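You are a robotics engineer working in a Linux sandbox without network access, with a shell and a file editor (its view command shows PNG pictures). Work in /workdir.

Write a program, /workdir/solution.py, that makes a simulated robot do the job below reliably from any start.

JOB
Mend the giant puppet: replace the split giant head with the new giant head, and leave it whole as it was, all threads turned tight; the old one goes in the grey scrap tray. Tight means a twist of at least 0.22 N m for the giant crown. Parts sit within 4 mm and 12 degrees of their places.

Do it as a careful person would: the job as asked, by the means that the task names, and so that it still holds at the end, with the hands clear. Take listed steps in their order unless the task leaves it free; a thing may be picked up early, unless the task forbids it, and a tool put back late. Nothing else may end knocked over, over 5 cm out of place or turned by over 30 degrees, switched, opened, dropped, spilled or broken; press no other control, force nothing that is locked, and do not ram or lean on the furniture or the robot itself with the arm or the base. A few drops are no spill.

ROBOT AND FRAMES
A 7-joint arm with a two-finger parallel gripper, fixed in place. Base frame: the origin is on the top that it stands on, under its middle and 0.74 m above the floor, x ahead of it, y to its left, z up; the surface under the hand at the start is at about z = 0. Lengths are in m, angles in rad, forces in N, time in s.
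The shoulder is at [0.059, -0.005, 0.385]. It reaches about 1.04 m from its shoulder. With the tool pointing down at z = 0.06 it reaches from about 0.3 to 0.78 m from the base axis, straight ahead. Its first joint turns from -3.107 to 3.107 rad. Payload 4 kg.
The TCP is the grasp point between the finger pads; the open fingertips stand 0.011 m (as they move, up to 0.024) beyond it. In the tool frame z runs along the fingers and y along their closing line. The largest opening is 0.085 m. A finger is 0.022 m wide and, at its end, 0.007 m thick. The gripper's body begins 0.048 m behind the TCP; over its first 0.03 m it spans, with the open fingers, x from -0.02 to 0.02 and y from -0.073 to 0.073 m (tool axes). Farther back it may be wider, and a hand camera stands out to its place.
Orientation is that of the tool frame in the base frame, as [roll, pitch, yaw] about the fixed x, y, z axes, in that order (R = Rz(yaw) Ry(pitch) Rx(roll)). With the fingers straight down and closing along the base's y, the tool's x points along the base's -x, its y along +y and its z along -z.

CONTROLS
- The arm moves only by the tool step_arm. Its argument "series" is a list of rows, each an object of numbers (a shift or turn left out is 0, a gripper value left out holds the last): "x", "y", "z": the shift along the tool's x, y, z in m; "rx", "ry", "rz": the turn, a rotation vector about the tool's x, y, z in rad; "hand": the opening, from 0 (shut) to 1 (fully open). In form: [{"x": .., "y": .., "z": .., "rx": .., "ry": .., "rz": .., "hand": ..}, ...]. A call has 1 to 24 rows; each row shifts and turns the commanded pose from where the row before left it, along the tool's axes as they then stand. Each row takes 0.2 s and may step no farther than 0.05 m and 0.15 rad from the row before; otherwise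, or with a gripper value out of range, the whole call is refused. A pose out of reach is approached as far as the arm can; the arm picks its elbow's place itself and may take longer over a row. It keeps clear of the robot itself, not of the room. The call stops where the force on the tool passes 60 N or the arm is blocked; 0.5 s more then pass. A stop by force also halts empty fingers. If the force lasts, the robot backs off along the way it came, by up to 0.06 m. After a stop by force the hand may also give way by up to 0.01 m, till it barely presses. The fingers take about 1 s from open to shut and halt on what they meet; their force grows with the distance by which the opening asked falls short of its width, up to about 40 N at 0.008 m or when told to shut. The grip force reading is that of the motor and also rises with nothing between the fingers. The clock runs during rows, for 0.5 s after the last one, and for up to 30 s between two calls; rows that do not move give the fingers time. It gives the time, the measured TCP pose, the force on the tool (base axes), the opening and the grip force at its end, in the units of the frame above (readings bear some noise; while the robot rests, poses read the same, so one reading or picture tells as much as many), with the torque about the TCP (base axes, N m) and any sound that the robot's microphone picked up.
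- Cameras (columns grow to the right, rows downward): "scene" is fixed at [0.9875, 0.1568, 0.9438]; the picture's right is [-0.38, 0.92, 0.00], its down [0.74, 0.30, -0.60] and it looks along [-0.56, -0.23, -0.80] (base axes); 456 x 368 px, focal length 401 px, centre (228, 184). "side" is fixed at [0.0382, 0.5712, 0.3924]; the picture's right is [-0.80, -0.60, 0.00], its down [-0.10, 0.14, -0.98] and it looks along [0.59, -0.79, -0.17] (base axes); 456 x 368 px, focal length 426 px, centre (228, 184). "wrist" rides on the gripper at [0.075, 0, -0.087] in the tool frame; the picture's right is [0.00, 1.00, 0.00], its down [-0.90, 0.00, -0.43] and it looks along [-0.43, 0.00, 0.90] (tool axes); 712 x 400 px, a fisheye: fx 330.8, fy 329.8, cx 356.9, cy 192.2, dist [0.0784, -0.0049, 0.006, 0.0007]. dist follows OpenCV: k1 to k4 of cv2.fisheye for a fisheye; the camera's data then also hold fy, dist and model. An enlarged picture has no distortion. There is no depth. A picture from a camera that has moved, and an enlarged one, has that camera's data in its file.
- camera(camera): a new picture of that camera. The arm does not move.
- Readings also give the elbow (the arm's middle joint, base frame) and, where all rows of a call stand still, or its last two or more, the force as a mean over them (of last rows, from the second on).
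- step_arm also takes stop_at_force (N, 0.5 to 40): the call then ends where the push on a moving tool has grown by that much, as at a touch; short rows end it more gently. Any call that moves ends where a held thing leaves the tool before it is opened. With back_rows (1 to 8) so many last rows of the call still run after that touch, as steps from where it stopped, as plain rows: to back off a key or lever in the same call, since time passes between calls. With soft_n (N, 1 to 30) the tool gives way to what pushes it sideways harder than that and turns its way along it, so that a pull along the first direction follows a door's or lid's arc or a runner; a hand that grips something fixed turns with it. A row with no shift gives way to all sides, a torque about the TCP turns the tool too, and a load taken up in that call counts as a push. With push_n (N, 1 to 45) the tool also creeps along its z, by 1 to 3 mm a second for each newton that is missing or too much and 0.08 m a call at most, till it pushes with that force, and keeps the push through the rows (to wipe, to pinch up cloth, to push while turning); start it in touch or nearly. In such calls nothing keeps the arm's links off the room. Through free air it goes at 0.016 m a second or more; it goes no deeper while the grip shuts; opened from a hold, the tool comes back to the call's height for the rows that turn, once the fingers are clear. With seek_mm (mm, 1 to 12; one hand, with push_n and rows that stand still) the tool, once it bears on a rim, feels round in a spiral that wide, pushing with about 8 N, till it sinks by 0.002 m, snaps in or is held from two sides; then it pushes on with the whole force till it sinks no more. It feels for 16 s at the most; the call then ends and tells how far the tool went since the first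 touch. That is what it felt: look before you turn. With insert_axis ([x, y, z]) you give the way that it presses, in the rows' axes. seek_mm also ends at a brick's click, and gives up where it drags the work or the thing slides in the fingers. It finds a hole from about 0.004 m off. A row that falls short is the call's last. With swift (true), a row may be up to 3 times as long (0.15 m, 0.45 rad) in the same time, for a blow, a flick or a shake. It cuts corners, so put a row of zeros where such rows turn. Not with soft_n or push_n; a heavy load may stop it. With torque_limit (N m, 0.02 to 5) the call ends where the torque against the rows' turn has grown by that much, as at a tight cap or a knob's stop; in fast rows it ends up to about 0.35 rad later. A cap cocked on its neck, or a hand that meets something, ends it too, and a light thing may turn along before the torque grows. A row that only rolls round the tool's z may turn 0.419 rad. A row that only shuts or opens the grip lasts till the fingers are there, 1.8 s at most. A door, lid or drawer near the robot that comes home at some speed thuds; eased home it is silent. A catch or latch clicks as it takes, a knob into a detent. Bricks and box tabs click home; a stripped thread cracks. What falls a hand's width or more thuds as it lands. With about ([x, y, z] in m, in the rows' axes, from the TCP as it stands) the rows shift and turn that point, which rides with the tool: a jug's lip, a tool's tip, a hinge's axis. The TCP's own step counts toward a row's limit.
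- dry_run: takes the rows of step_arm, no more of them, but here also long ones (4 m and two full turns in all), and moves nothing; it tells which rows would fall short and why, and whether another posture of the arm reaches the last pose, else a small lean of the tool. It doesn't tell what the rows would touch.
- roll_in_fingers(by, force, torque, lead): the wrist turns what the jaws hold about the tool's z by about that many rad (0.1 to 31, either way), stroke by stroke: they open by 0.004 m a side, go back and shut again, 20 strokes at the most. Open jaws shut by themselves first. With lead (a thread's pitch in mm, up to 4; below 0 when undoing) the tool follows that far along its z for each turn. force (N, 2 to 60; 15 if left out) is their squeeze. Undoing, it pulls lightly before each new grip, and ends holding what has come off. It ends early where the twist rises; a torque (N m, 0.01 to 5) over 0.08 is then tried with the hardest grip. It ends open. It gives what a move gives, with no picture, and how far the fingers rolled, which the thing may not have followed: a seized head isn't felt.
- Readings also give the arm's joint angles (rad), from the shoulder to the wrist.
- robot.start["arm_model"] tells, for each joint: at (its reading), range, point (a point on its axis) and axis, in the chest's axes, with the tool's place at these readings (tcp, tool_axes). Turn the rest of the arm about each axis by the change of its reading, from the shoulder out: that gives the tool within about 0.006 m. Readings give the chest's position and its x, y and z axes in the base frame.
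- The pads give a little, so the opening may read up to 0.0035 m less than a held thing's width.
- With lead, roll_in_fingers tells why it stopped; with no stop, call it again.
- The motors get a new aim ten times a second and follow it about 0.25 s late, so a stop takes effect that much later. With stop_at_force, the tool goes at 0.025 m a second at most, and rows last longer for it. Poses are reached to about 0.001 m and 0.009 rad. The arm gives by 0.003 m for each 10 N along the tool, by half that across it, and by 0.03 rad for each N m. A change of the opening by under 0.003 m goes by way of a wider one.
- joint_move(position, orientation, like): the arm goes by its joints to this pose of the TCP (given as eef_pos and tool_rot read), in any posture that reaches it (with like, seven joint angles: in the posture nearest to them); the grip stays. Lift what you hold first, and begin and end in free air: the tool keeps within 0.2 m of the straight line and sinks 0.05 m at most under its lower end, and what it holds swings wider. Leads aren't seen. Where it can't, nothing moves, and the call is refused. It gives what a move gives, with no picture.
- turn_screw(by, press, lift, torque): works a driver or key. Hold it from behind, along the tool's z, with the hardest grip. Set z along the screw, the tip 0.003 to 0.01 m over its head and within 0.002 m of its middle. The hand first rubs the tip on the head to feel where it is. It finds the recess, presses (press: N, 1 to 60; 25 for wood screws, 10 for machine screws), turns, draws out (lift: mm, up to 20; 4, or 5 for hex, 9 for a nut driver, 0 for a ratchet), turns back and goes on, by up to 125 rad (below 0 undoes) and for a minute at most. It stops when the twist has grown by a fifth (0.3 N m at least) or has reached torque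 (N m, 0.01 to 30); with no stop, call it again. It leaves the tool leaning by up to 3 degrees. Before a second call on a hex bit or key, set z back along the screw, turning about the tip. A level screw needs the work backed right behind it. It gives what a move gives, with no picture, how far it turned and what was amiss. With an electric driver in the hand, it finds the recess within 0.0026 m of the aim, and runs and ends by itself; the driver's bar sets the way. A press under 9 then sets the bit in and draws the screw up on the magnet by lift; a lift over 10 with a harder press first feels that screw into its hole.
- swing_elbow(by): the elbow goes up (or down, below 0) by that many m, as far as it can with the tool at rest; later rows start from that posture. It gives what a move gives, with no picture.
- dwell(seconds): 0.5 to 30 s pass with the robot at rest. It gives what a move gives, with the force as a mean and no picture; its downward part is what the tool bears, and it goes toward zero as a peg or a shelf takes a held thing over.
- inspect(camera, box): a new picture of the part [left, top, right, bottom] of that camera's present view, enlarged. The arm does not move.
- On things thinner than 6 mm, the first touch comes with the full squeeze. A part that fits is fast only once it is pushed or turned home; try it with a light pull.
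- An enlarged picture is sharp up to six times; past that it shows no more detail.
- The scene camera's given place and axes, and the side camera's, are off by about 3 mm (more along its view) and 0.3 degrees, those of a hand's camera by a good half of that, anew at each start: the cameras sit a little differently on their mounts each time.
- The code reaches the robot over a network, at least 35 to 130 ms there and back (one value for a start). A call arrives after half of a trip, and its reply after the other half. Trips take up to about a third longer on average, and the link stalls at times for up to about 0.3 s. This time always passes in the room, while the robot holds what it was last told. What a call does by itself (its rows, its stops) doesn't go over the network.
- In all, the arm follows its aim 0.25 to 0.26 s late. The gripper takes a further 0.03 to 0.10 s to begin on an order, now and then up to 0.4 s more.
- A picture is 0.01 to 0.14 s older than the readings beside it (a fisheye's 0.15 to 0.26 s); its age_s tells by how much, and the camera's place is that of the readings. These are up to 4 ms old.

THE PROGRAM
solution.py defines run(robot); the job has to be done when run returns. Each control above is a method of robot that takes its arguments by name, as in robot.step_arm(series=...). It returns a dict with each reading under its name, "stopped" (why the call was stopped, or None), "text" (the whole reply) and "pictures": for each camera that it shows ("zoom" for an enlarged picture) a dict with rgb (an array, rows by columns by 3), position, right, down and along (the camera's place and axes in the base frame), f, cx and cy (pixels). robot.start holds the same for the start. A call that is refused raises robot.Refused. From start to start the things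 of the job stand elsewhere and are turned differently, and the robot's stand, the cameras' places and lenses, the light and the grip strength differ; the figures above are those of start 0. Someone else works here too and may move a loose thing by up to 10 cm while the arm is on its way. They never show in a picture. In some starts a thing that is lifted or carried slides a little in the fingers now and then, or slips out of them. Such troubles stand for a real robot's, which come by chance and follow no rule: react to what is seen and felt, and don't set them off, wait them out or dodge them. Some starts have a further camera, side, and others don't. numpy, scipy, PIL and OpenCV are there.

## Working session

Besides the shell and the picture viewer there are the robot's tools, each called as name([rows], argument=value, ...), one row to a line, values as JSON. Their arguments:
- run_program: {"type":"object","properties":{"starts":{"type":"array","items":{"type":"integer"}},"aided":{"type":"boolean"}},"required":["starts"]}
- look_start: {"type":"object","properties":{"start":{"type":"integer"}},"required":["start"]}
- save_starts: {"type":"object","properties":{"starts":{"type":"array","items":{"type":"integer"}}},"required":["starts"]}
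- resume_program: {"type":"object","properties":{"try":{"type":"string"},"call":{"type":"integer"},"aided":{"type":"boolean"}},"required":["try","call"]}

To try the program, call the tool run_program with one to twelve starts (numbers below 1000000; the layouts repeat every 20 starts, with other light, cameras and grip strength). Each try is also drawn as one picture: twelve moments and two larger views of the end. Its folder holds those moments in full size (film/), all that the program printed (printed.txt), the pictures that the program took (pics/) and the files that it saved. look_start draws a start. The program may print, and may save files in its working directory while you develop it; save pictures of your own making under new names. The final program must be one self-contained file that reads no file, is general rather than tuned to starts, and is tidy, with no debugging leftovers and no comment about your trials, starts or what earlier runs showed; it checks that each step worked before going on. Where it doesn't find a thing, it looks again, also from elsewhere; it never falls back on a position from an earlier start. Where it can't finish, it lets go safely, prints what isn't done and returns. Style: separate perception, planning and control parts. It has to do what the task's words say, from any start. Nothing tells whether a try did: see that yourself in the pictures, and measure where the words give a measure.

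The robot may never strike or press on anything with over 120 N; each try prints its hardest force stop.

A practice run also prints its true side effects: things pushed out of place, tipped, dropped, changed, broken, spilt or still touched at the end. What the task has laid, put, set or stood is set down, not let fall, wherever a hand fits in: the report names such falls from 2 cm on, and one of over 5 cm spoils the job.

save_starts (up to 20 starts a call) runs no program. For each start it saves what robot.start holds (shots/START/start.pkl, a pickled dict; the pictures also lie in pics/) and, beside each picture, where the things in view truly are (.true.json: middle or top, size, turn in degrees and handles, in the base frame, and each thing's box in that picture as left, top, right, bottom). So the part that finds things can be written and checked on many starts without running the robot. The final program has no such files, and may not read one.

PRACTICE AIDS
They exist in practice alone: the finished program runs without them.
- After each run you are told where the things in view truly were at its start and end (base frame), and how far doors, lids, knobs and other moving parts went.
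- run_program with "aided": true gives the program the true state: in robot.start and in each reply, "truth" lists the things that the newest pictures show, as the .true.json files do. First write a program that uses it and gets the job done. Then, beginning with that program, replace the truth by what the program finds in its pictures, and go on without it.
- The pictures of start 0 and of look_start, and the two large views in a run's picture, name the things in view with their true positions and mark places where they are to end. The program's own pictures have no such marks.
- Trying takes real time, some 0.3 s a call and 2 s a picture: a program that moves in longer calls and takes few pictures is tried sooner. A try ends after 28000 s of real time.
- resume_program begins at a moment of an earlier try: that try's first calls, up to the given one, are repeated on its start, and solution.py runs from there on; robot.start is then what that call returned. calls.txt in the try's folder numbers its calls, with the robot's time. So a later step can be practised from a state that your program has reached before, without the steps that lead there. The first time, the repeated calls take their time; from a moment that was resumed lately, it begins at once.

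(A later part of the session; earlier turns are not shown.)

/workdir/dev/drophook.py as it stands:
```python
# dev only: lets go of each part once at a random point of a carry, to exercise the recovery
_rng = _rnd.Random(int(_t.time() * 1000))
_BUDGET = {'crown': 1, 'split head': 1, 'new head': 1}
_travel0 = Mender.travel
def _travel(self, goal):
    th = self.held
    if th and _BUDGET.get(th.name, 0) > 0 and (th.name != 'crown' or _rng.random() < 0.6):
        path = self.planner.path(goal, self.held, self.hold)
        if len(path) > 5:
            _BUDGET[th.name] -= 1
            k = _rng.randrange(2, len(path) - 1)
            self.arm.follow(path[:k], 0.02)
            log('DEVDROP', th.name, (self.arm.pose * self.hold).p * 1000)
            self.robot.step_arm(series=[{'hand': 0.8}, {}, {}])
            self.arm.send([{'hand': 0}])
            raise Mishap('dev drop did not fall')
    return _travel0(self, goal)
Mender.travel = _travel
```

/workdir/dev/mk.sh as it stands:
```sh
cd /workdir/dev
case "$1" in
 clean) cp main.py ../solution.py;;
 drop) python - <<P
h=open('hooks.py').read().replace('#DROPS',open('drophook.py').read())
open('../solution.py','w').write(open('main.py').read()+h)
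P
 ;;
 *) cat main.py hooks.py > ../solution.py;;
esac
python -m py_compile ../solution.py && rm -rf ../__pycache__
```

run_program(starts=[5,7,13,0,14,15,16,17,18,19], aided=true)

```text
start 5: the program ran to its end; ended at 661 s after 446 calls; force stops 0; side effects: none; picture: runs/018_start5/film.png
truly, at the start (base frame, m): new giant head middle [0.564, -0.124, 0.036], turned 160.0 degrees; giant crown middle [0.493, -0.288, 0.208], turned 171.0 degrees; split giant head middle [0.494, -0.284, 0.148], turned 171.0 degrees; grey scrap tray top [0.745, -0.338, 0.004], turned -176.0 degrees
truly, at the end (base frame, m): new giant head middle [0.493, -0.285, 0.148], turned 171.0 degrees; giant crown middle [0.493, -0.288, 0.208], turned -96.0 degrees; split giant head middle [0.742, -0.338, 0.04], turned -114.0 degrees; grey scrap tray top [0.745, -0.338, 0.004], turned -176.0 degrees
Trying again: it slipped out of the fingers.
The crown is tight at 0.38 N m.
The puppet is mended.

start 7: the program ran to its end; ended at 648 s after 429 calls; force stops 0; side effects: none; picture: runs/018_start7/film.png
truly, at the start (base frame, m): new giant head middle [0.549, -0.232, 0.036], turned -10.0 degrees; giant crown middle [0.493, -0.359, 0.208], turned 171.0 degrees; split giant head middle [0.494, -0.355, 0.148], turned 171.0 degrees; grey scrap tray top [0.746, -0.416, 0.004], turned -167.0 degrees
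truly, at the end (base frame, m): new giant head middle [0.493, -0.355, 0.148], turned 171.0 degrees; giant crown middle [0.493, -0.359, 0.208], turned -132.0 degrees; split giant head middle [0.744, -0.417, 0.04], turned -114.0 degrees; grey scrap tray top [0.746, -0.416, 0.004], turned -167.0 degrees
The crown is tight at 0.41 N m.
The puppet is mended.

start 13: the program ran to its end; ended at 600 s after 416 calls; force stops 0; side effects: none; picture: runs/018_start13/film.png
truly, at the start (base frame, m): new giant head middle [0.25, -0.185, 0.036], turned 71.0 degrees; giant crown middle [0.422, -0.217, 0.208], turned 171.0 degrees; split giant head middle [0.423, -0.214, 0.148], turned 171.0 degrees; grey scrap tray top [0.655, -0.126, 0.004], turned 136.0 degrees
truly, at the end (base frame, m): new giant head middle [0.423, -0.213, 0.148], turned 171.0 degrees; giant crown middle [0.422, -0.217, 0.208], turned -144.0 degrees; split giant head middle [0.653, -0.126, 0.04], turned -98.0 degrees; grey scrap tray top [0.655, -0.126, 0.004], turned 136.0 degrees
The crown is tight at 0.36 N m.
The puppet is mended.

start 0: the program ran to its end; ended at 611 s after 436 calls; force stops 0; side effects: none; picture: runs/018_start0/film.png
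truly, at the start (base frame, m): new giant head middle [0.43, 0.019, 0.036], turned -143.0 degrees; giant crown middle [0.493, -0.147, 0.208], turned 171.0 degrees; split giant head middle [0.494, -0.143, 0.148], turned 171.0 degrees; grey scrap tray top [0.744, -0.198, 0.004], turned 171.0 degrees
truly, at the end (base frame, m): new giant head middle [0.494, -0.142, 0.148], turned 170.0 degrees; giant crown middle [0.493, -0.147, 0.208], turned -138.0 degrees; split giant head middle [0.744, -0.198, 0.04], turned -99.0 degrees; grey scrap tray top [0.744, -0.198, 0.004], turned 171.0 degrees
The crown is tight at 0.37 N m.
The puppet is mended.

start 14: the program ran to its end; ended at 601 s after 417 calls; force stops 0; side effects: none; picture: runs/018_start14/film.png
truly, at the start (base frame, m): new giant head middle [0.4, -0.161, 0.036], turned -105.0 degrees; giant crown middle [0.387, -0.323, 0.208], turned 171.0 degrees; split giant head middle [0.388, -0.32, 0.148], turned 171.0 degrees; grey scrap tray top [0.602, -0.223, 0.004], turned 149.0 degrees
truly, at the end (base frame, m): new giant head middle [0.388, -0.32, 0.148], turned 171.0 degrees; giant crown middle [0.387, -0.323, 0.208], turned -128.0 degrees; split giant head middle [0.601, -0.219, 0.04], turned -114.0 degrees; grey scrap tray top [0.602, -0.223, 0.004], turned 149.0 degrees
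The crown is tight at 0.40 N m.
The puppet is mended.

start 15: the program ran to its end; ended at 628 s after 413 calls; force stops 0; side effects: none; picture: runs/018_start15/film.png
truly, at the start (base frame, m): new giant head middle [0.122, -0.235, 0.036], turned -142.0 degrees; giant crown middle [0.195, -0.402, 0.208], turned 126.0 degrees; split giant head middle [0.198, -0.4, 0.148], turned 126.0 degrees; grey scrap tray top [0.386, -0.592, 0.004], turned 123.0 degrees
truly, at the end (base frame, m): new giant head middle [0.198, -0.4, 0.148], turned 126.0 degrees; giant crown middle [0.195, -0.402, 0.208], turned 158.0 degrees; split giant head middle [0.384, -0.589, 0.04], turned -144.0 degrees; grey scrap tray top [0.386, -0.592, 0.004], turned 123.0 degrees
The crown is tight at 0.37 N m.
The puppet is mended.

start 16: the program ran to its end; ended at 634 s after 429 calls; force stops 0; side effects: none; picture: runs/018_start16/film.png
truly, at the start (base frame, m): new giant head middle [0.197, -0.203, 0.036], turned -37.0 degrees; giant crown middle [0.387, -0.182, 0.208], turned 171.0 degrees; split giant head middle [0.388, -0.178, 0.148], turned 171.0 degrees; grey scrap tray top [0.607, -0.219, 0.004], turned -172.0 degrees
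truly, at the end (base frame, m): new giant head middle [0.387, -0.178, 0.148], turned 171.0 degrees; giant crown middle [0.387, -0.182, 0.208], turned -118.0 degrees; split giant head middle [0.606, -0.219, 0.04], turned -114.0 degrees; grey scrap tray top [0.607, -0.219, 0.004], turned -172.0 degrees
The crown is tight at 0.44 N m.
The puppet is mended.

start 17: the program ran to its end; ended at 623 s after 411 calls; force stops 0; side effects: none; picture: runs/018_start17/film.png
truly, at the start (base frame, m): new giant head middle [0.303, -0.025, 0.036], turned -74.0 degrees; giant crown middle [0.458, -0.111, 0.208], turned 171.0 degrees; split giant head middle [0.458, -0.108, 0.148], turned 171.0 degrees; grey scrap tray top [0.689, -0.059, 0.004], turned 172.0 degrees
truly, at the end (base frame, m): new giant head middle [0.458, -0.107, 0.148], turned 171.0 degrees; giant crown middle [0.458, -0.111, 0.208], turned -117.0 degrees; split giant head middle [0.686, -0.059, 0.04], turned -99.0 degrees; grey scrap tray top [0.689, -0.059, 0.004], turned 172.0 degrees
The crown is tight at 0.39 N m.
The puppet is mended.

start 18: the program ran to its end; ended at 633 s after 429 calls; force stops 0; side effects: none; picture: runs/018_start18/film.png
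truly, at the start (base frame, m): new giant head middle [0.24, -0.169, 0.036], turned 139.0 degrees; giant crown middle [0.422, -0.217, 0.208], turned 171.0 degrees; split giant head middle [0.423, -0.214, 0.148], turned 171.0 degrees; grey scrap tray top [0.646, -0.266, 0.004], turned -153.0 degrees
truly, at the end (base frame, m): new giant head middle [0.423, -0.214, 0.148], turned 171.0 degrees; giant crown middle [0.422, -0.217, 0.208], turned -140.0 degrees; split giant head middle [0.644, -0.266, 0.04], turned -114.0 degrees; grey scrap tray top [0.646, -0.266, 0.004], turned -153.0 degrees
The crown is tight at 0.36 N m.
The puppet is mended.

start 19: the program ran to its end; ended at 705 s after 457 calls; force stops 0; side effects: none; picture: runs/018_start19/film.png
truly, at the start (base frame, m): new giant head middle [0.265, -0.175, 0.036], turned -180.0 degrees; giant crown middle [0.387, -0.253, 0.208], turned 171.0 degrees; split giant head middle [0.388, -0.249, 0.148], turned 171.0 degrees; grey scrap tray top [0.639, -0.35, 0.004], turned 162.0 degrees; giant leaflet middle [0.344, -0.518, 0.133], turned 171.0 degrees
truly, at the end (base frame, m): new giant head middle [0.388, -0.249, 0.148], turned 171.0 degrees; giant crown middle [0.387, -0.253, 0.208], turned -149.0 degrees; split giant head middle [0.637, -0.35, 0.04], turned -113.0 degrees; grey scrap tray top [0.639, -0.35, 0.004], turned 162.0 degrees
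Trying again: it slipped out of the fingers.
The crown is tight at 0.36 N m.
The puppet is mended.
```

```bash
cd /workdir/runs; for d in 018_*; do echo $d $(tail -1 $d/log.txt); done; grep -n -A45 "PRINT Trying" 018_start19/log.txt | cut -c1-200 | head -80; grep -B12 "PRINT Trying" 018_start19/log.txt 018_start5/log.txt | cut -c1-220
```

```text
018_start0 END clock 611.2 calls 436 cpu 93.771294624 min elbow 0.5008 offset [-2.2 1.2 2. ]
018_start13 END clock 599.7 calls 416 cpu 99.491139975 min elbow 0.4956 offset [ 3.4 1. -4.6]
018_start14 END clock 600.7 calls 417 cpu 98.681918163 min elbow 0.5019 offset [-0.1 -0.6 -0.2]
018_start15 END clock 628.0 calls 413 cpu 95.662544203 min elbow 0.5044 offset [ 1. 0.1 -6.2]
018_start16 END clock 634.3 calls 429 cpu 99.336858051 min elbow 0.4907 offset [ 0. 0.2 -2.8]
018_start17 END clock 622.6 calls 411 cpu 105.931425157 min elbow 0.5007 offset [0.3 1.1 0.7]
018_start18 END clock 632.7 calls 429 cpu 108.702839933 min elbow 0.472 offset [-0. -1. -1.2]
018_start19 END clock 704.9 calls 457 cpu 137.777066824 min elbow 0.4978 offset [ 1.3 2.6 -0.2]
018_start5 END clock 660.8 calls 446 cpu 101.754182006 min elbow 0.5073 offset [ 1.6 0.2 -0.4]
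018_start7 END clock 648.3 calls 429 cpu 94.757048151 min elbow 0.4961 offset [-0.6 1.6 0.4]
55:PRINT Trying again: it slipped out of the fingers.
56- > recover(new head) #232 t=349
57-   - look_on_post(new head) False pose None q 0.94 0.94 cpu 0.8
58-   > overview(split head,new head) #239 t=362
59-     - observe(split head) True [ 640.2 -353.     3.8] tilt 0 err [-0.6 -1.3 -0.2] truetilt 0 dyaw -0 q 0.82 1.00 cpu 4.5
60-     - observe(new head) True [ 267.6 -179.4   -0.1] tilt 0 err [-0.5 -0.4 -0.1] truetilt 0 dyaw -0 q 0.95 0.92 cpu 4.4
61-   < overview(split head,new head)  [ 640.2 -353.     3.8] tilt 0 err [-0.6 -1.3 -0.2] truetilt 0 dyaw -0 [ 267.6 -179.4   -0.1] tilt 0 err [-0.5 -0.4 -0.1] truetilt 0 dyaw -0  cpu 16.3
62- < recover(new head)  [ 267.6 -179.4   -0.1] tilt 0 err [-0.5 -0.4 -0.1] truetilt 0 dyaw -0  cpu 17.1
63- > mount_new_head() #249 t=382
64-   > overview(new head) #249 t=382
65-     - observe(new head) True [ 267.7 -179.8   -0.1] tilt 0 err [-0.4 -0.8 -0.1] truetilt 0 dyaw -0 q 0.96 0.94 cpu 5.2
66-   < overview(new head)  [ 267.7 -179.8   -0.1] tilt 0 err [-0.4 -0.8 -0.1] truetilt 0 dyaw -0  cpu 12.2
67-   > grasp(new head) #255 t=397
68-     - choose(new head) twist -0.62 lean 0.15 open 0.078 -> [ 386.8 -252.9  112. ] tilt 0.00 [ 267.7 -179.8   -0.1] tilt 0 err [-0.4 -0.8 -0.1] truetilt 0 dyaw -0  cpu 0.3
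69-     - observe(new head) True [ 267.5 -179.8   -0.3] tilt 0 err [-0.5 -0.7 -0.3] truetilt 0 dyaw -1 q 0.97 0.92 cpu 3.8
70-     - choose(new head) twist -0.62 lean 0.15 open 0.078 -> [ 386.8 -252.9  112. ] tilt 0.00 [ 267.5 -179.8   -0.3] tilt 0 err [-0.5 -0.7 -0.3] truetilt 0 dyaw -1  cpu 0.3
71-   < grasp(new head)  [ 267.5 -179.8   -0.3] tilt 0 err [-0.5  0.3 -0.3] truetilt 0 dyaw -1  cpu 5.1
72-   > lift(new head) #269 t=422
73-     - check_hold(new head)  [ 267.6 -179.4   11.2] tilt 0 err [-0.5 -0.2  0.2] truetilt 0 dyaw -1 q 0.94 0.93 cpu 1.7
74-   < lift(new head)  [ 267.6 -179.4   11.2] tilt 0 err [-0.5 -0.2  0.2] truetilt 0 dyaw -1  cpu 1.7
75-   > slide_down_post(new head) #273 t=424
76-     - check_hold(new head)  [ 387.2 -253.7  211.3] tilt 0 err [-0.2 -0.8  0.3] truetilt 0 dyaw -0 q 0.93 0.93 cpu 1.9
77-     - check_hold(new head)  [ 386.1 -253.   202.4] tilt 0 err [0.1 0.1 0.4] truetilt 0 dyaw -0 q 0.92 0.95 cpu 2.1
78-     - check_hold(new head)  [ 386.2 -252.9  202.3] tilt 0 err [0.1 0.2 0.3] truetilt 0 dyaw -0 q 0.93 0.94 cpu 1.8
79-     - check_hold(new head)  [ 386.8 -253.7  183.1] tilt 0 err [-0.5 -0.3  0.1] truetilt 0 dyaw -0 q 0.92 0.94 cpu 1.7
80-     - check_hold(new head)  [ 386.7 -253.7  183. ] tilt 0 err [-0.5 -0.3  0. ] truetilt 0 dyaw -0 q 0.93 0.94 cpu 1.8
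81-     - check_hold(new head)  [ 386.7 -253.7  183.1] tilt 0 err [-0.5 -0.3  0. ] truetilt 0 dyaw -1 q 0.92 0.94 cpu 1.5
82-      #296 [0.3869, -0.2534, 0.1719] F [-0.5, 0.4, 0.3] T -0.05 w 0.0514 stopped in row 2: TOUCH
83-     - check_hold(new head)  [ 386.9 -253.3  112.5] tilt 0 err [-0.5 -0.1  0.5] truetilt 0 dyaw -0 q 0.92 0.71 cpu 1.5
84-   < slide_down_post(new head)  [ 386.9 -253.3  112.5] tilt 0 err [-0.5 -0.1  0.5] truetilt 0 dyaw -0  cpu 12.4
85-   - observe(new head) True [ 387.  -253.6  112.3] tilt 0 err [-0.4 -0.5  0.3] truetilt 0 dyaw -0 q 0.93 0.72 cpu 0.7
86- > screw_on_crown() #304 t=464
87-   > overview(crown) #304 t=464
88-     - observe(crown) True [ 460.9 -101.3   -0. ] tilt 0 err [ 0.9 -1.3 -0. ] truetilt 0 q 0.97 0.99 cpu 1.5
89-   < overview(crown)  [ 460.9 -101.3   -0. ] tilt 0 err [ 0.9 -1.3 -0. ] truetilt 0  cpu 4.8
90-   > grasp(crown) #310 t=474
91-     - choose(crown) twist -0.00 lean 0.00 open 0.068 -> [ 386.8 -252.9  188. ] tilt 0.00 [ 460.9 -101.3   -0. ] tilt 0 err [ 0.9 -1.3 -0. ] truetilt 0  cpu 0.2
92-     - observe(crown) True [496.8 -56.   -0.2] tilt 0 err [-0.2 -0.  -0.2] truetilt 0 q 0.96 0.91 cpu 1.4
93-     - choose(crown) twist -0.00 lean 0.00 open 0.068 -> [ 386.8 -252.9  188. ] tilt 0.00 [496.8 -56.   -0.2] tilt 0 err [-0.2 -0.  -0.2] truetilt 0  cpu 0.1
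94-     - observe(crown) True [496.5 -56.2  -0.1] tilt 0 err [-0.5 -0.2 -0.1] truetilt 0 q 0.96 0.92 cpu 1.7
95-     - choose(crown) twist -0.00 lean 0.00 open 0.068 -> [ 386.8 -252.9  188. ] tilt 0.00 [496.5 -56.2  -0.1] tilt 0 err [-0.5 -0.2 -0.1] truetilt 0  cpu 0.2
96-   < grasp(crown)  [496.5 -56.2  -0.1] tilt 0 err [ 1.5 -0.2 -0.1] truetilt 0  cpu 4.4
97-   > lift(crown) #333 t=501
98-     - check_hold(crown)  [495.  -56.6  10.7] tilt 1 err [-0.3 -0.4 -0.3] truetilt 0 q 0.92 0.94 cpu 1.3
99-   < lift(crown)  [495.  -56.6  10.7] tilt 1 err [-0.3 -0.4 -0.3] truetilt 0  cpu 1.3
100-   > set_on_stud(crown) #337 t=503
018_start19/log.txt-     - observe(new head) True [ 264.6 -179.3   -0.1] tilt 0 err [-0.4 -0.1 -0.1] truetilt 0 dyaw 0 q 0.96 0.95 cpu 4.8
018_start19/log.txt-   < overview(new head)  [ 264.6 -179.3   -0.1] tilt 0 err [-0.4 -0.1 -0.1] truetilt 0 dyaw 0  cpu 12.9
018_start19/log.txt-   > grasp(new head) #208 t=314
018_start19/log.txt-     - choose(new head) twist -0.86 lean 0.15 open 0.078 -> [ 386.8 -252.9  112. ] tilt 0.00 [ 264.6 -179.3   -0.1] tilt 0 err [-0.4 -0.1 -0.1] truetilt 0 dyaw 0  cpu 0.2
018_start19/log.txt-     - observe(new head) True [ 264.4 -179.6   -0.4] tilt 0 err [-0.6 -0.4 -0.4] truetilt 0 dyaw 1 q 0.97 0.95 cpu 4.3
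018_start19/log.txt-     - choose(new head) twist -0.86 lean 0.15 open 0.078 -> [ 386.8 -252.9  112. ] tilt 0.00 [ 264.4 -179.6   -0.4] tilt 0 err [-0.6 -0.4 -0.4] truetilt 0 dyaw 1  cpu 0.2
018_start19/log.txt-   < grasp(new head)  [ 264.4 -179.6   -0.4] tilt 0 err [-0.6 -0.4 -0.4] truetilt 0 dyaw 1  cpu 5.5
018_start19/log.txt-   > lift(new head) #227 t=343
018_start19/log.txt-     - check_hold(new head)  [ 264.2 -179.9   11.4] tilt 0 err [0.  0.3 0.4] truetilt 0 dyaw 0 q 0.94 0.94 cpu 1.7
018_start19/log.txt-   < lift(new head)  [ 264.2 -179.9   11.4] tilt 0 err [0.  0.3 0.4] truetilt 0 dyaw 0  cpu 1.7
018_start19/log.txt-   > slide_down_post(new head) #231 t=345
018_start19/log.txt-      #232 [0.2891, -0.1948, 0.1337] F [0.9, -0.3, 0.6] T 0.02 w 0.0 stopped in row 7: the held thing left the tool
018_start19/log.txt:PRINT Trying again: it slipped out of the fingers.
--
018_start5/log.txt-     - observe(new head) True [ 559.6 -128.2   -0.2] tilt 0 err [-3.  -0.3 -0.2] truetilt 0 dyaw -0 q 0.92 0.98 cpu 5.0
018_start5/log.txt-   < overview(tray,new head)  [ 741.4 -337.8   -0.6] tilt 0 err [-3.6  0.2] [ 559.6 -128.2   -0.2] tilt 0 err [-3.  -0.3 -0.2] truetilt 0 dyaw -0  cpu 10.8
018_start5/log.txt- > take_off_crown() #28 t=45
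018_start5/log.txt-   > unscrew() #29 t=48
018_start5/log.txt-     - check_hold(crown)  [ 492.4 -287.5  194.1] tilt 1 err [-0.9  0.1 -0.9] truetilt 1 q 0.86 0.59 cpu 1.4
018_start5/log.txt-   > lift(crown) #150 t=201
018_start5/log.txt-     - check_hold(crown)  [ 492.2 -288.1  204.2] tilt 1 err [-1.2 -0.5 -0.9] truetilt 1 q 0.87 0.58 cpu 1.3
018_start5/log.txt-   < lift(crown)  [ 492.2 -288.1  204.2] tilt 1 err [-1.2 -0.5 -0.9] truetilt 1  cpu 1.3
018_start5/log.txt-   > set_aside(crown) #154 t=205
018_start5/log.txt-     - place(crown) -> [ 380. -140.    0.] tilt 0.00 [ 492.2 -288.1  204.2] tilt 1 err [-1.2 -0.5 -0.9] truetilt 1  cpu 0.1
018_start5/log.txt-      #156 [0.4934, -0.2875, 0.2292] F [-0.3, -0.2, -0.4] T -0.01 w 0.043 out of reach, approached as far as the arm can: row 1
018_start5/log.txt-      #157 [0.3985, -0.1568, 0.0443] F [0.1, 0.7, 1.3] T 0.0 w 0.0002 stopped in row 24: the held thing left the tool
018_start5/log.txt:PRINT Trying again: it slipped out of the fingers.
```

View /workdir/runs/018_start19/film.png

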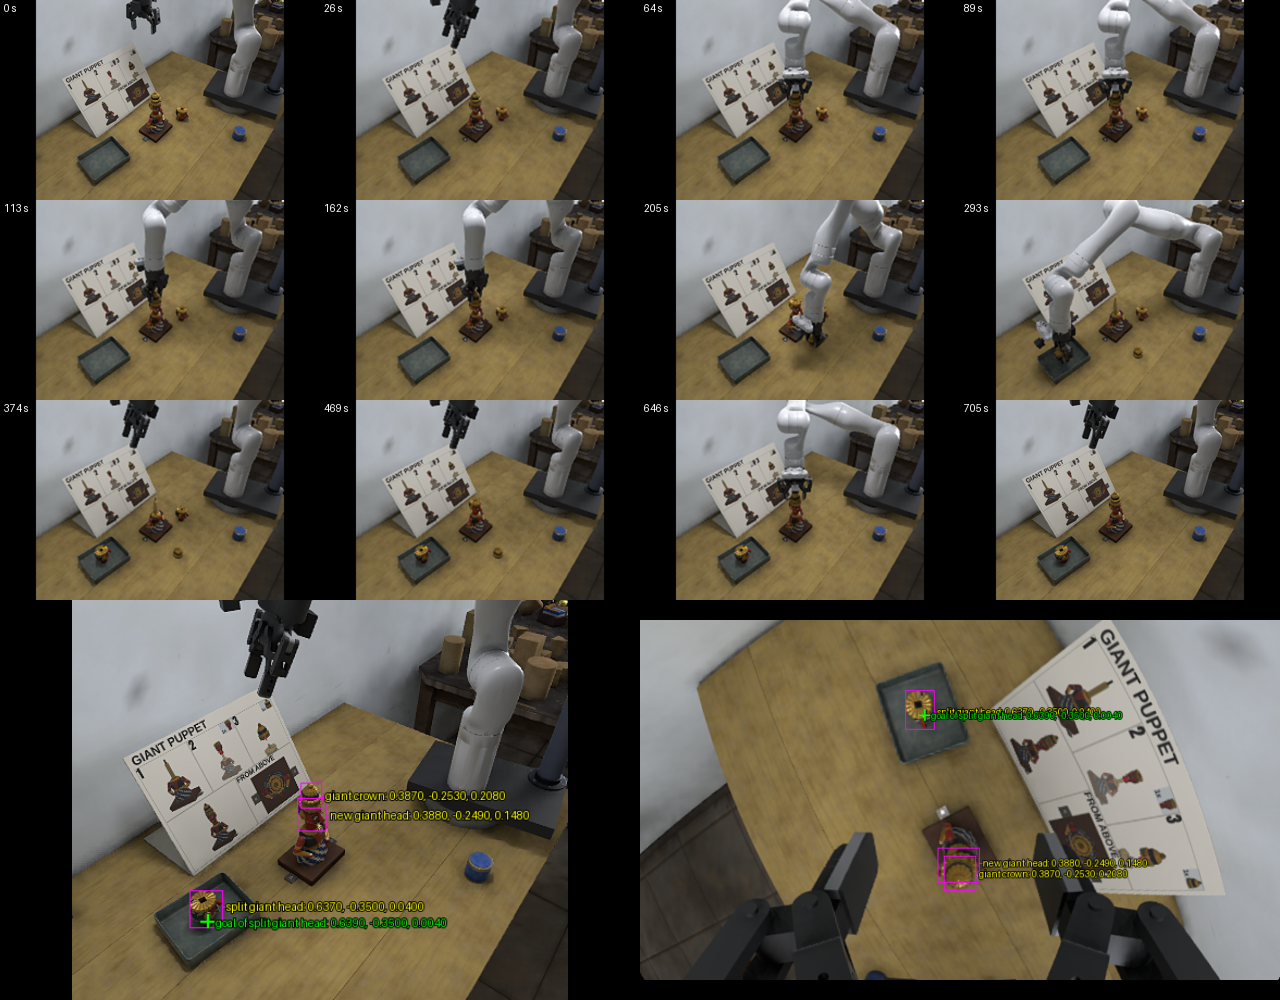

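```bash
cd /workdir/dev; sed -n 154,159p ../runs/018_start5/calls.txt | cut -c1-200; sh mk.sh drop
```

```text
154 205.0 s inspect
155 206.5 s dry_run
156 209.0 s swing_elbow
157 215.3 s step_arm
158 218.3 s step_arm
159 220.1 s step_arm
```

run_program(starts=[20,21,22,23,25,26,27,28], aided=true)

```text
start 20: the program ran to its end; ended at 760 s after 535 calls; force stops 0; side effects: none; picture: runs/019_start20/film.png
truly, at the start (base frame, m): new giant head middle [0.43, 0.019, 0.036], turned -143.0 degrees; giant crown middle [0.493, -0.147, 0.208], turned 171.0 degrees; split giant head middle [0.494, -0.143, 0.148], turned 171.0 degrees; grey scrap tray top [0.744, -0.198, 0.004], turned 171.0 degrees; giant leaflet middle [0.45, -0.412, 0.133], turned 171.0 degrees
truly, at the end (base frame, m): new giant head middle [0.493, -0.142, 0.148], turned 170.0 degrees; giant crown middle [0.493, -0.147, 0.208], turned -136.0 degrees; split giant head middle [0.765, -0.171, 0.023], turned 97.0 degrees; grey scrap tray top [0.745, -0.201, 0.004], turned 172.0 degrees
Trying again: it slipped out of the fingers.
Trying again: it slipped out of the fingers.
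The crown is tight at 0.36 N m.
The puppet is mended.

start 21: the program ran to its end; ended at 826 s after 565 calls; force stops 0; side effects: none; picture: runs/019_start21/film.png
truly, at the start (base frame, m): new giant head middle [0.279, -0.204, 0.036], turned 142.0 degrees; giant crown middle [0.493, -0.217, 0.208], turned 171.0 degrees; split giant head middle [0.494, -0.214, 0.148], turned 171.0 degrees; grey scrap tray top [0.737, -0.223, 0.004], turned 148.0 degrees
truly, at the end (base frame, m): new giant head middle [0.494, -0.213, 0.148], turned 170.0 degrees; giant crown middle [0.493, -0.217, 0.208], turned 161.0 degrees; split giant head middle [0.734, -0.223, 0.023], turned 147.0 degrees; grey scrap tray top [0.737, -0.223, 0.004], turned 148.0 degrees
Trying again: it slipped out of the fingers.
Trying again: it slipped out of the fingers.
Trying again: dev drop did not fall.
The crown is tight at 0.36 N m.
The puppet is mended.

start 22: the program ran to its end; ended at 930 s after 639 calls; force stops 0; side effects: none; picture: runs/019_start22/film.png
truly, at the start (base frame, m): new giant head middle [0.268, -0.159, 0.036], turned -30.0 degrees; giant crown middle [0.422, -0.217, 0.208], turned 171.0 degrees; split giant head middle [0.423, -0.214, 0.148], turned 171.0 degrees; grey scrap tray top [0.684, -0.196, 0.004], turned 166.0 degrees; giant leaflet middle [0.379, -0.482, 0.133], turned 171.0 degrees
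truly, at the end (base frame, m): new giant head middle [0.423, -0.213, 0.148], turned 170.0 degrees; giant crown middle [0.422, -0.217, 0.208], turned -24.0 degrees; split giant head middle [0.685, -0.196, 0.032], turned -24.0 degrees; grey scrap tray top [0.684, -0.196, 0.004], turned 166.0 degrees
Trying again: it slipped out of the fingers.
Trying again: it slipped out of the fingers.
Trying again: it slipped out of the fingers.
Trying again: it slipped out of the fingers.
The crown is tight at 0.36 N m.
The puppet is mended.

start 23: the program ran to its end; ended at 1163 s after 786 calls; force stops 0; side effects: none; picture: runs/019_start23/film.png
truly, at the start (base frame, m): new giant head middle [0.136, -0.23, 0.036], turned -153.0 degrees; giant crown middle [0.145, -0.452, 0.208], turned 126.0 degrees; split giant head middle [0.148, -0.45, 0.148], turned 126.0 degrees; grey scrap tray top [0.259, -0.682, 0.004], turned 131.0 degrees; giant leaflet middle [-0.074, -0.609, 0.133], turned 126.0 degrees
truly, at the end (base frame, m): new giant head middle [0.148, -0.45, 0.148], turned 126.0 degrees; giant crown middle [0.145, -0.452, 0.208], turned -176.0 degrees; split giant head middle [0.257, -0.684, 0.03], turned -60.0 degrees; grey scrap tray top [0.26, -0.682, 0.004], turned 131.0 degrees
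Trying again: it slipped out of the fingers.
Trying again: it slipped out of the fingers.
Trying again: the tray is not where it was.
Trying again: it slipped out of the fingers.
The crown is tight at 0.36 N m.
The puppet is mended.

start 25: the program ran to its end; ended at 864 s after 609 calls; force stops 0; side effects: none; picture: runs/019_start25/film.png
truly, at the start (base frame, m): new giant head middle [0.564, -0.124, 0.036], turned 160.0 degrees; giant crown middle [0.493, -0.288, 0.208], turned 171.0 degrees; split giant head middle [0.494, -0.284, 0.148], turned 171.0 degrees; grey scrap tray top [0.745, -0.338, 0.004], turned -176.0 degrees; blue paint tin middle [0.347, 0.06, 0.025], turned 175.0 degrees
truly, at the end (base frame, m): new giant head middle [0.494, -0.284, 0.148], turned 171.0 degrees; giant crown middle [0.493, -0.288, 0.208], turned -134.0 degrees; split giant head middle [0.746, -0.319, 0.03], turned -133.0 degrees; grey scrap tray top [0.746, -0.339, 0.004], turned -176.0 degrees
Trying again: it slipped out of the fingers.
Trying again: it slipped out of the fingers.
The crown is tight at 0.40 N m.
The puppet is mended.

start 26: the program ran to its end; ended at 771 s after 535 calls; force stops 0; side effects: none; picture: runs/019_start26/film.png
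truly, at the start (base frame, m): new giant head middle [0.252, -0.141, 0.036], turned 122.0 degrees; giant crown middle [0.422, -0.359, 0.208], turned 171.0 degrees; split giant head middle [0.423, -0.355, 0.148], turned 171.0 degrees; grey scrap tray top [0.696, -0.3, 0.004], turned 138.0 degrees
truly, at the end (base frame, m): new giant head middle [0.423, -0.355, 0.148], turned 171.0 degrees; giant crown middle [0.422, -0.359, 0.208], turned -111.0 degrees; split giant head middle [0.699, -0.299, 0.032], turned 127.0 degrees; grey scrap tray top [0.696, -0.3, 0.004], turned 138.0 degrees
Trying again: it slipped out of the fingers.
Trying again: it slipped out of the fingers.
Trying again: dev drop did not fall.
The crown is tight at 0.37 N m.
The puppet is mended.

start 27: the program ran to its end; ended at 766 s after 520 calls; force stops 0; side effects: none; picture: runs/019_start27/film.png
truly, at the start (base frame, m): new giant head middle [0.549, -0.232, 0.036], turned -10.0 degrees; giant crown middle [0.493, -0.359, 0.208], turned 171.0 degrees; split giant head middle [0.494, -0.355, 0.148], turned 171.0 degrees; grey scrap tray top [0.746, -0.416, 0.004], turned -167.0 degrees; blue paint tin middle [0.347, -0.011, 0.025], turned 175.0 degrees
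truly, at the end (base frame, m): new giant head middle [0.494, -0.355, 0.148], turned 171.0 degrees; giant crown middle [0.493, -0.359, 0.208], turned 164.0 degrees; split giant head middle [0.741, -0.401, 0.031], turned -115.0 degrees; grey scrap tray top [0.746, -0.416, 0.004], turned -167.0 degrees
Trying again: it slipped out of the fingers.
Trying again: it slipped out of the fingers.
The crown is tight at 0.41 N m.
The puppet is mended.

start 28: the program ran to its end; ended at 1027 s after 734 calls; force stops 0; side effects: none; picture: runs/019_start28/film.png
truly, at the start (base frame, m): new giant head middle [0.082, -0.245, 0.036], turned 66.0 degrees; giant crown middle [0.145, -0.452, 0.208], turned 126.0 degrees; split giant head middle [0.148, -0.45, 0.148], turned 126.0 degrees; grey scrap tray top [0.374, -0.607, 0.004], turned 95.0 degrees; giant leaflet middle [-0.074, -0.609, 0.133], turned 126.0 degrees
truly, at the end (base frame, m): new giant head middle [0.147, -0.45, 0.148], turned 125.0 degrees; giant crown middle [0.145, -0.452, 0.208], turned 80.0 degrees; split giant head middle [0.374, -0.609, 0.035], turned 0.0 degrees; grey scrap tray top [0.374, -0.607, 0.004], turned 95.0 degrees
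Trying again: it slipped out of the fingers.
Trying again: it slipped out of the fingers.
Trying again: it slipped out of the fingers.
The crown is tight at 0.39 N m.
The puppet is mended.
```

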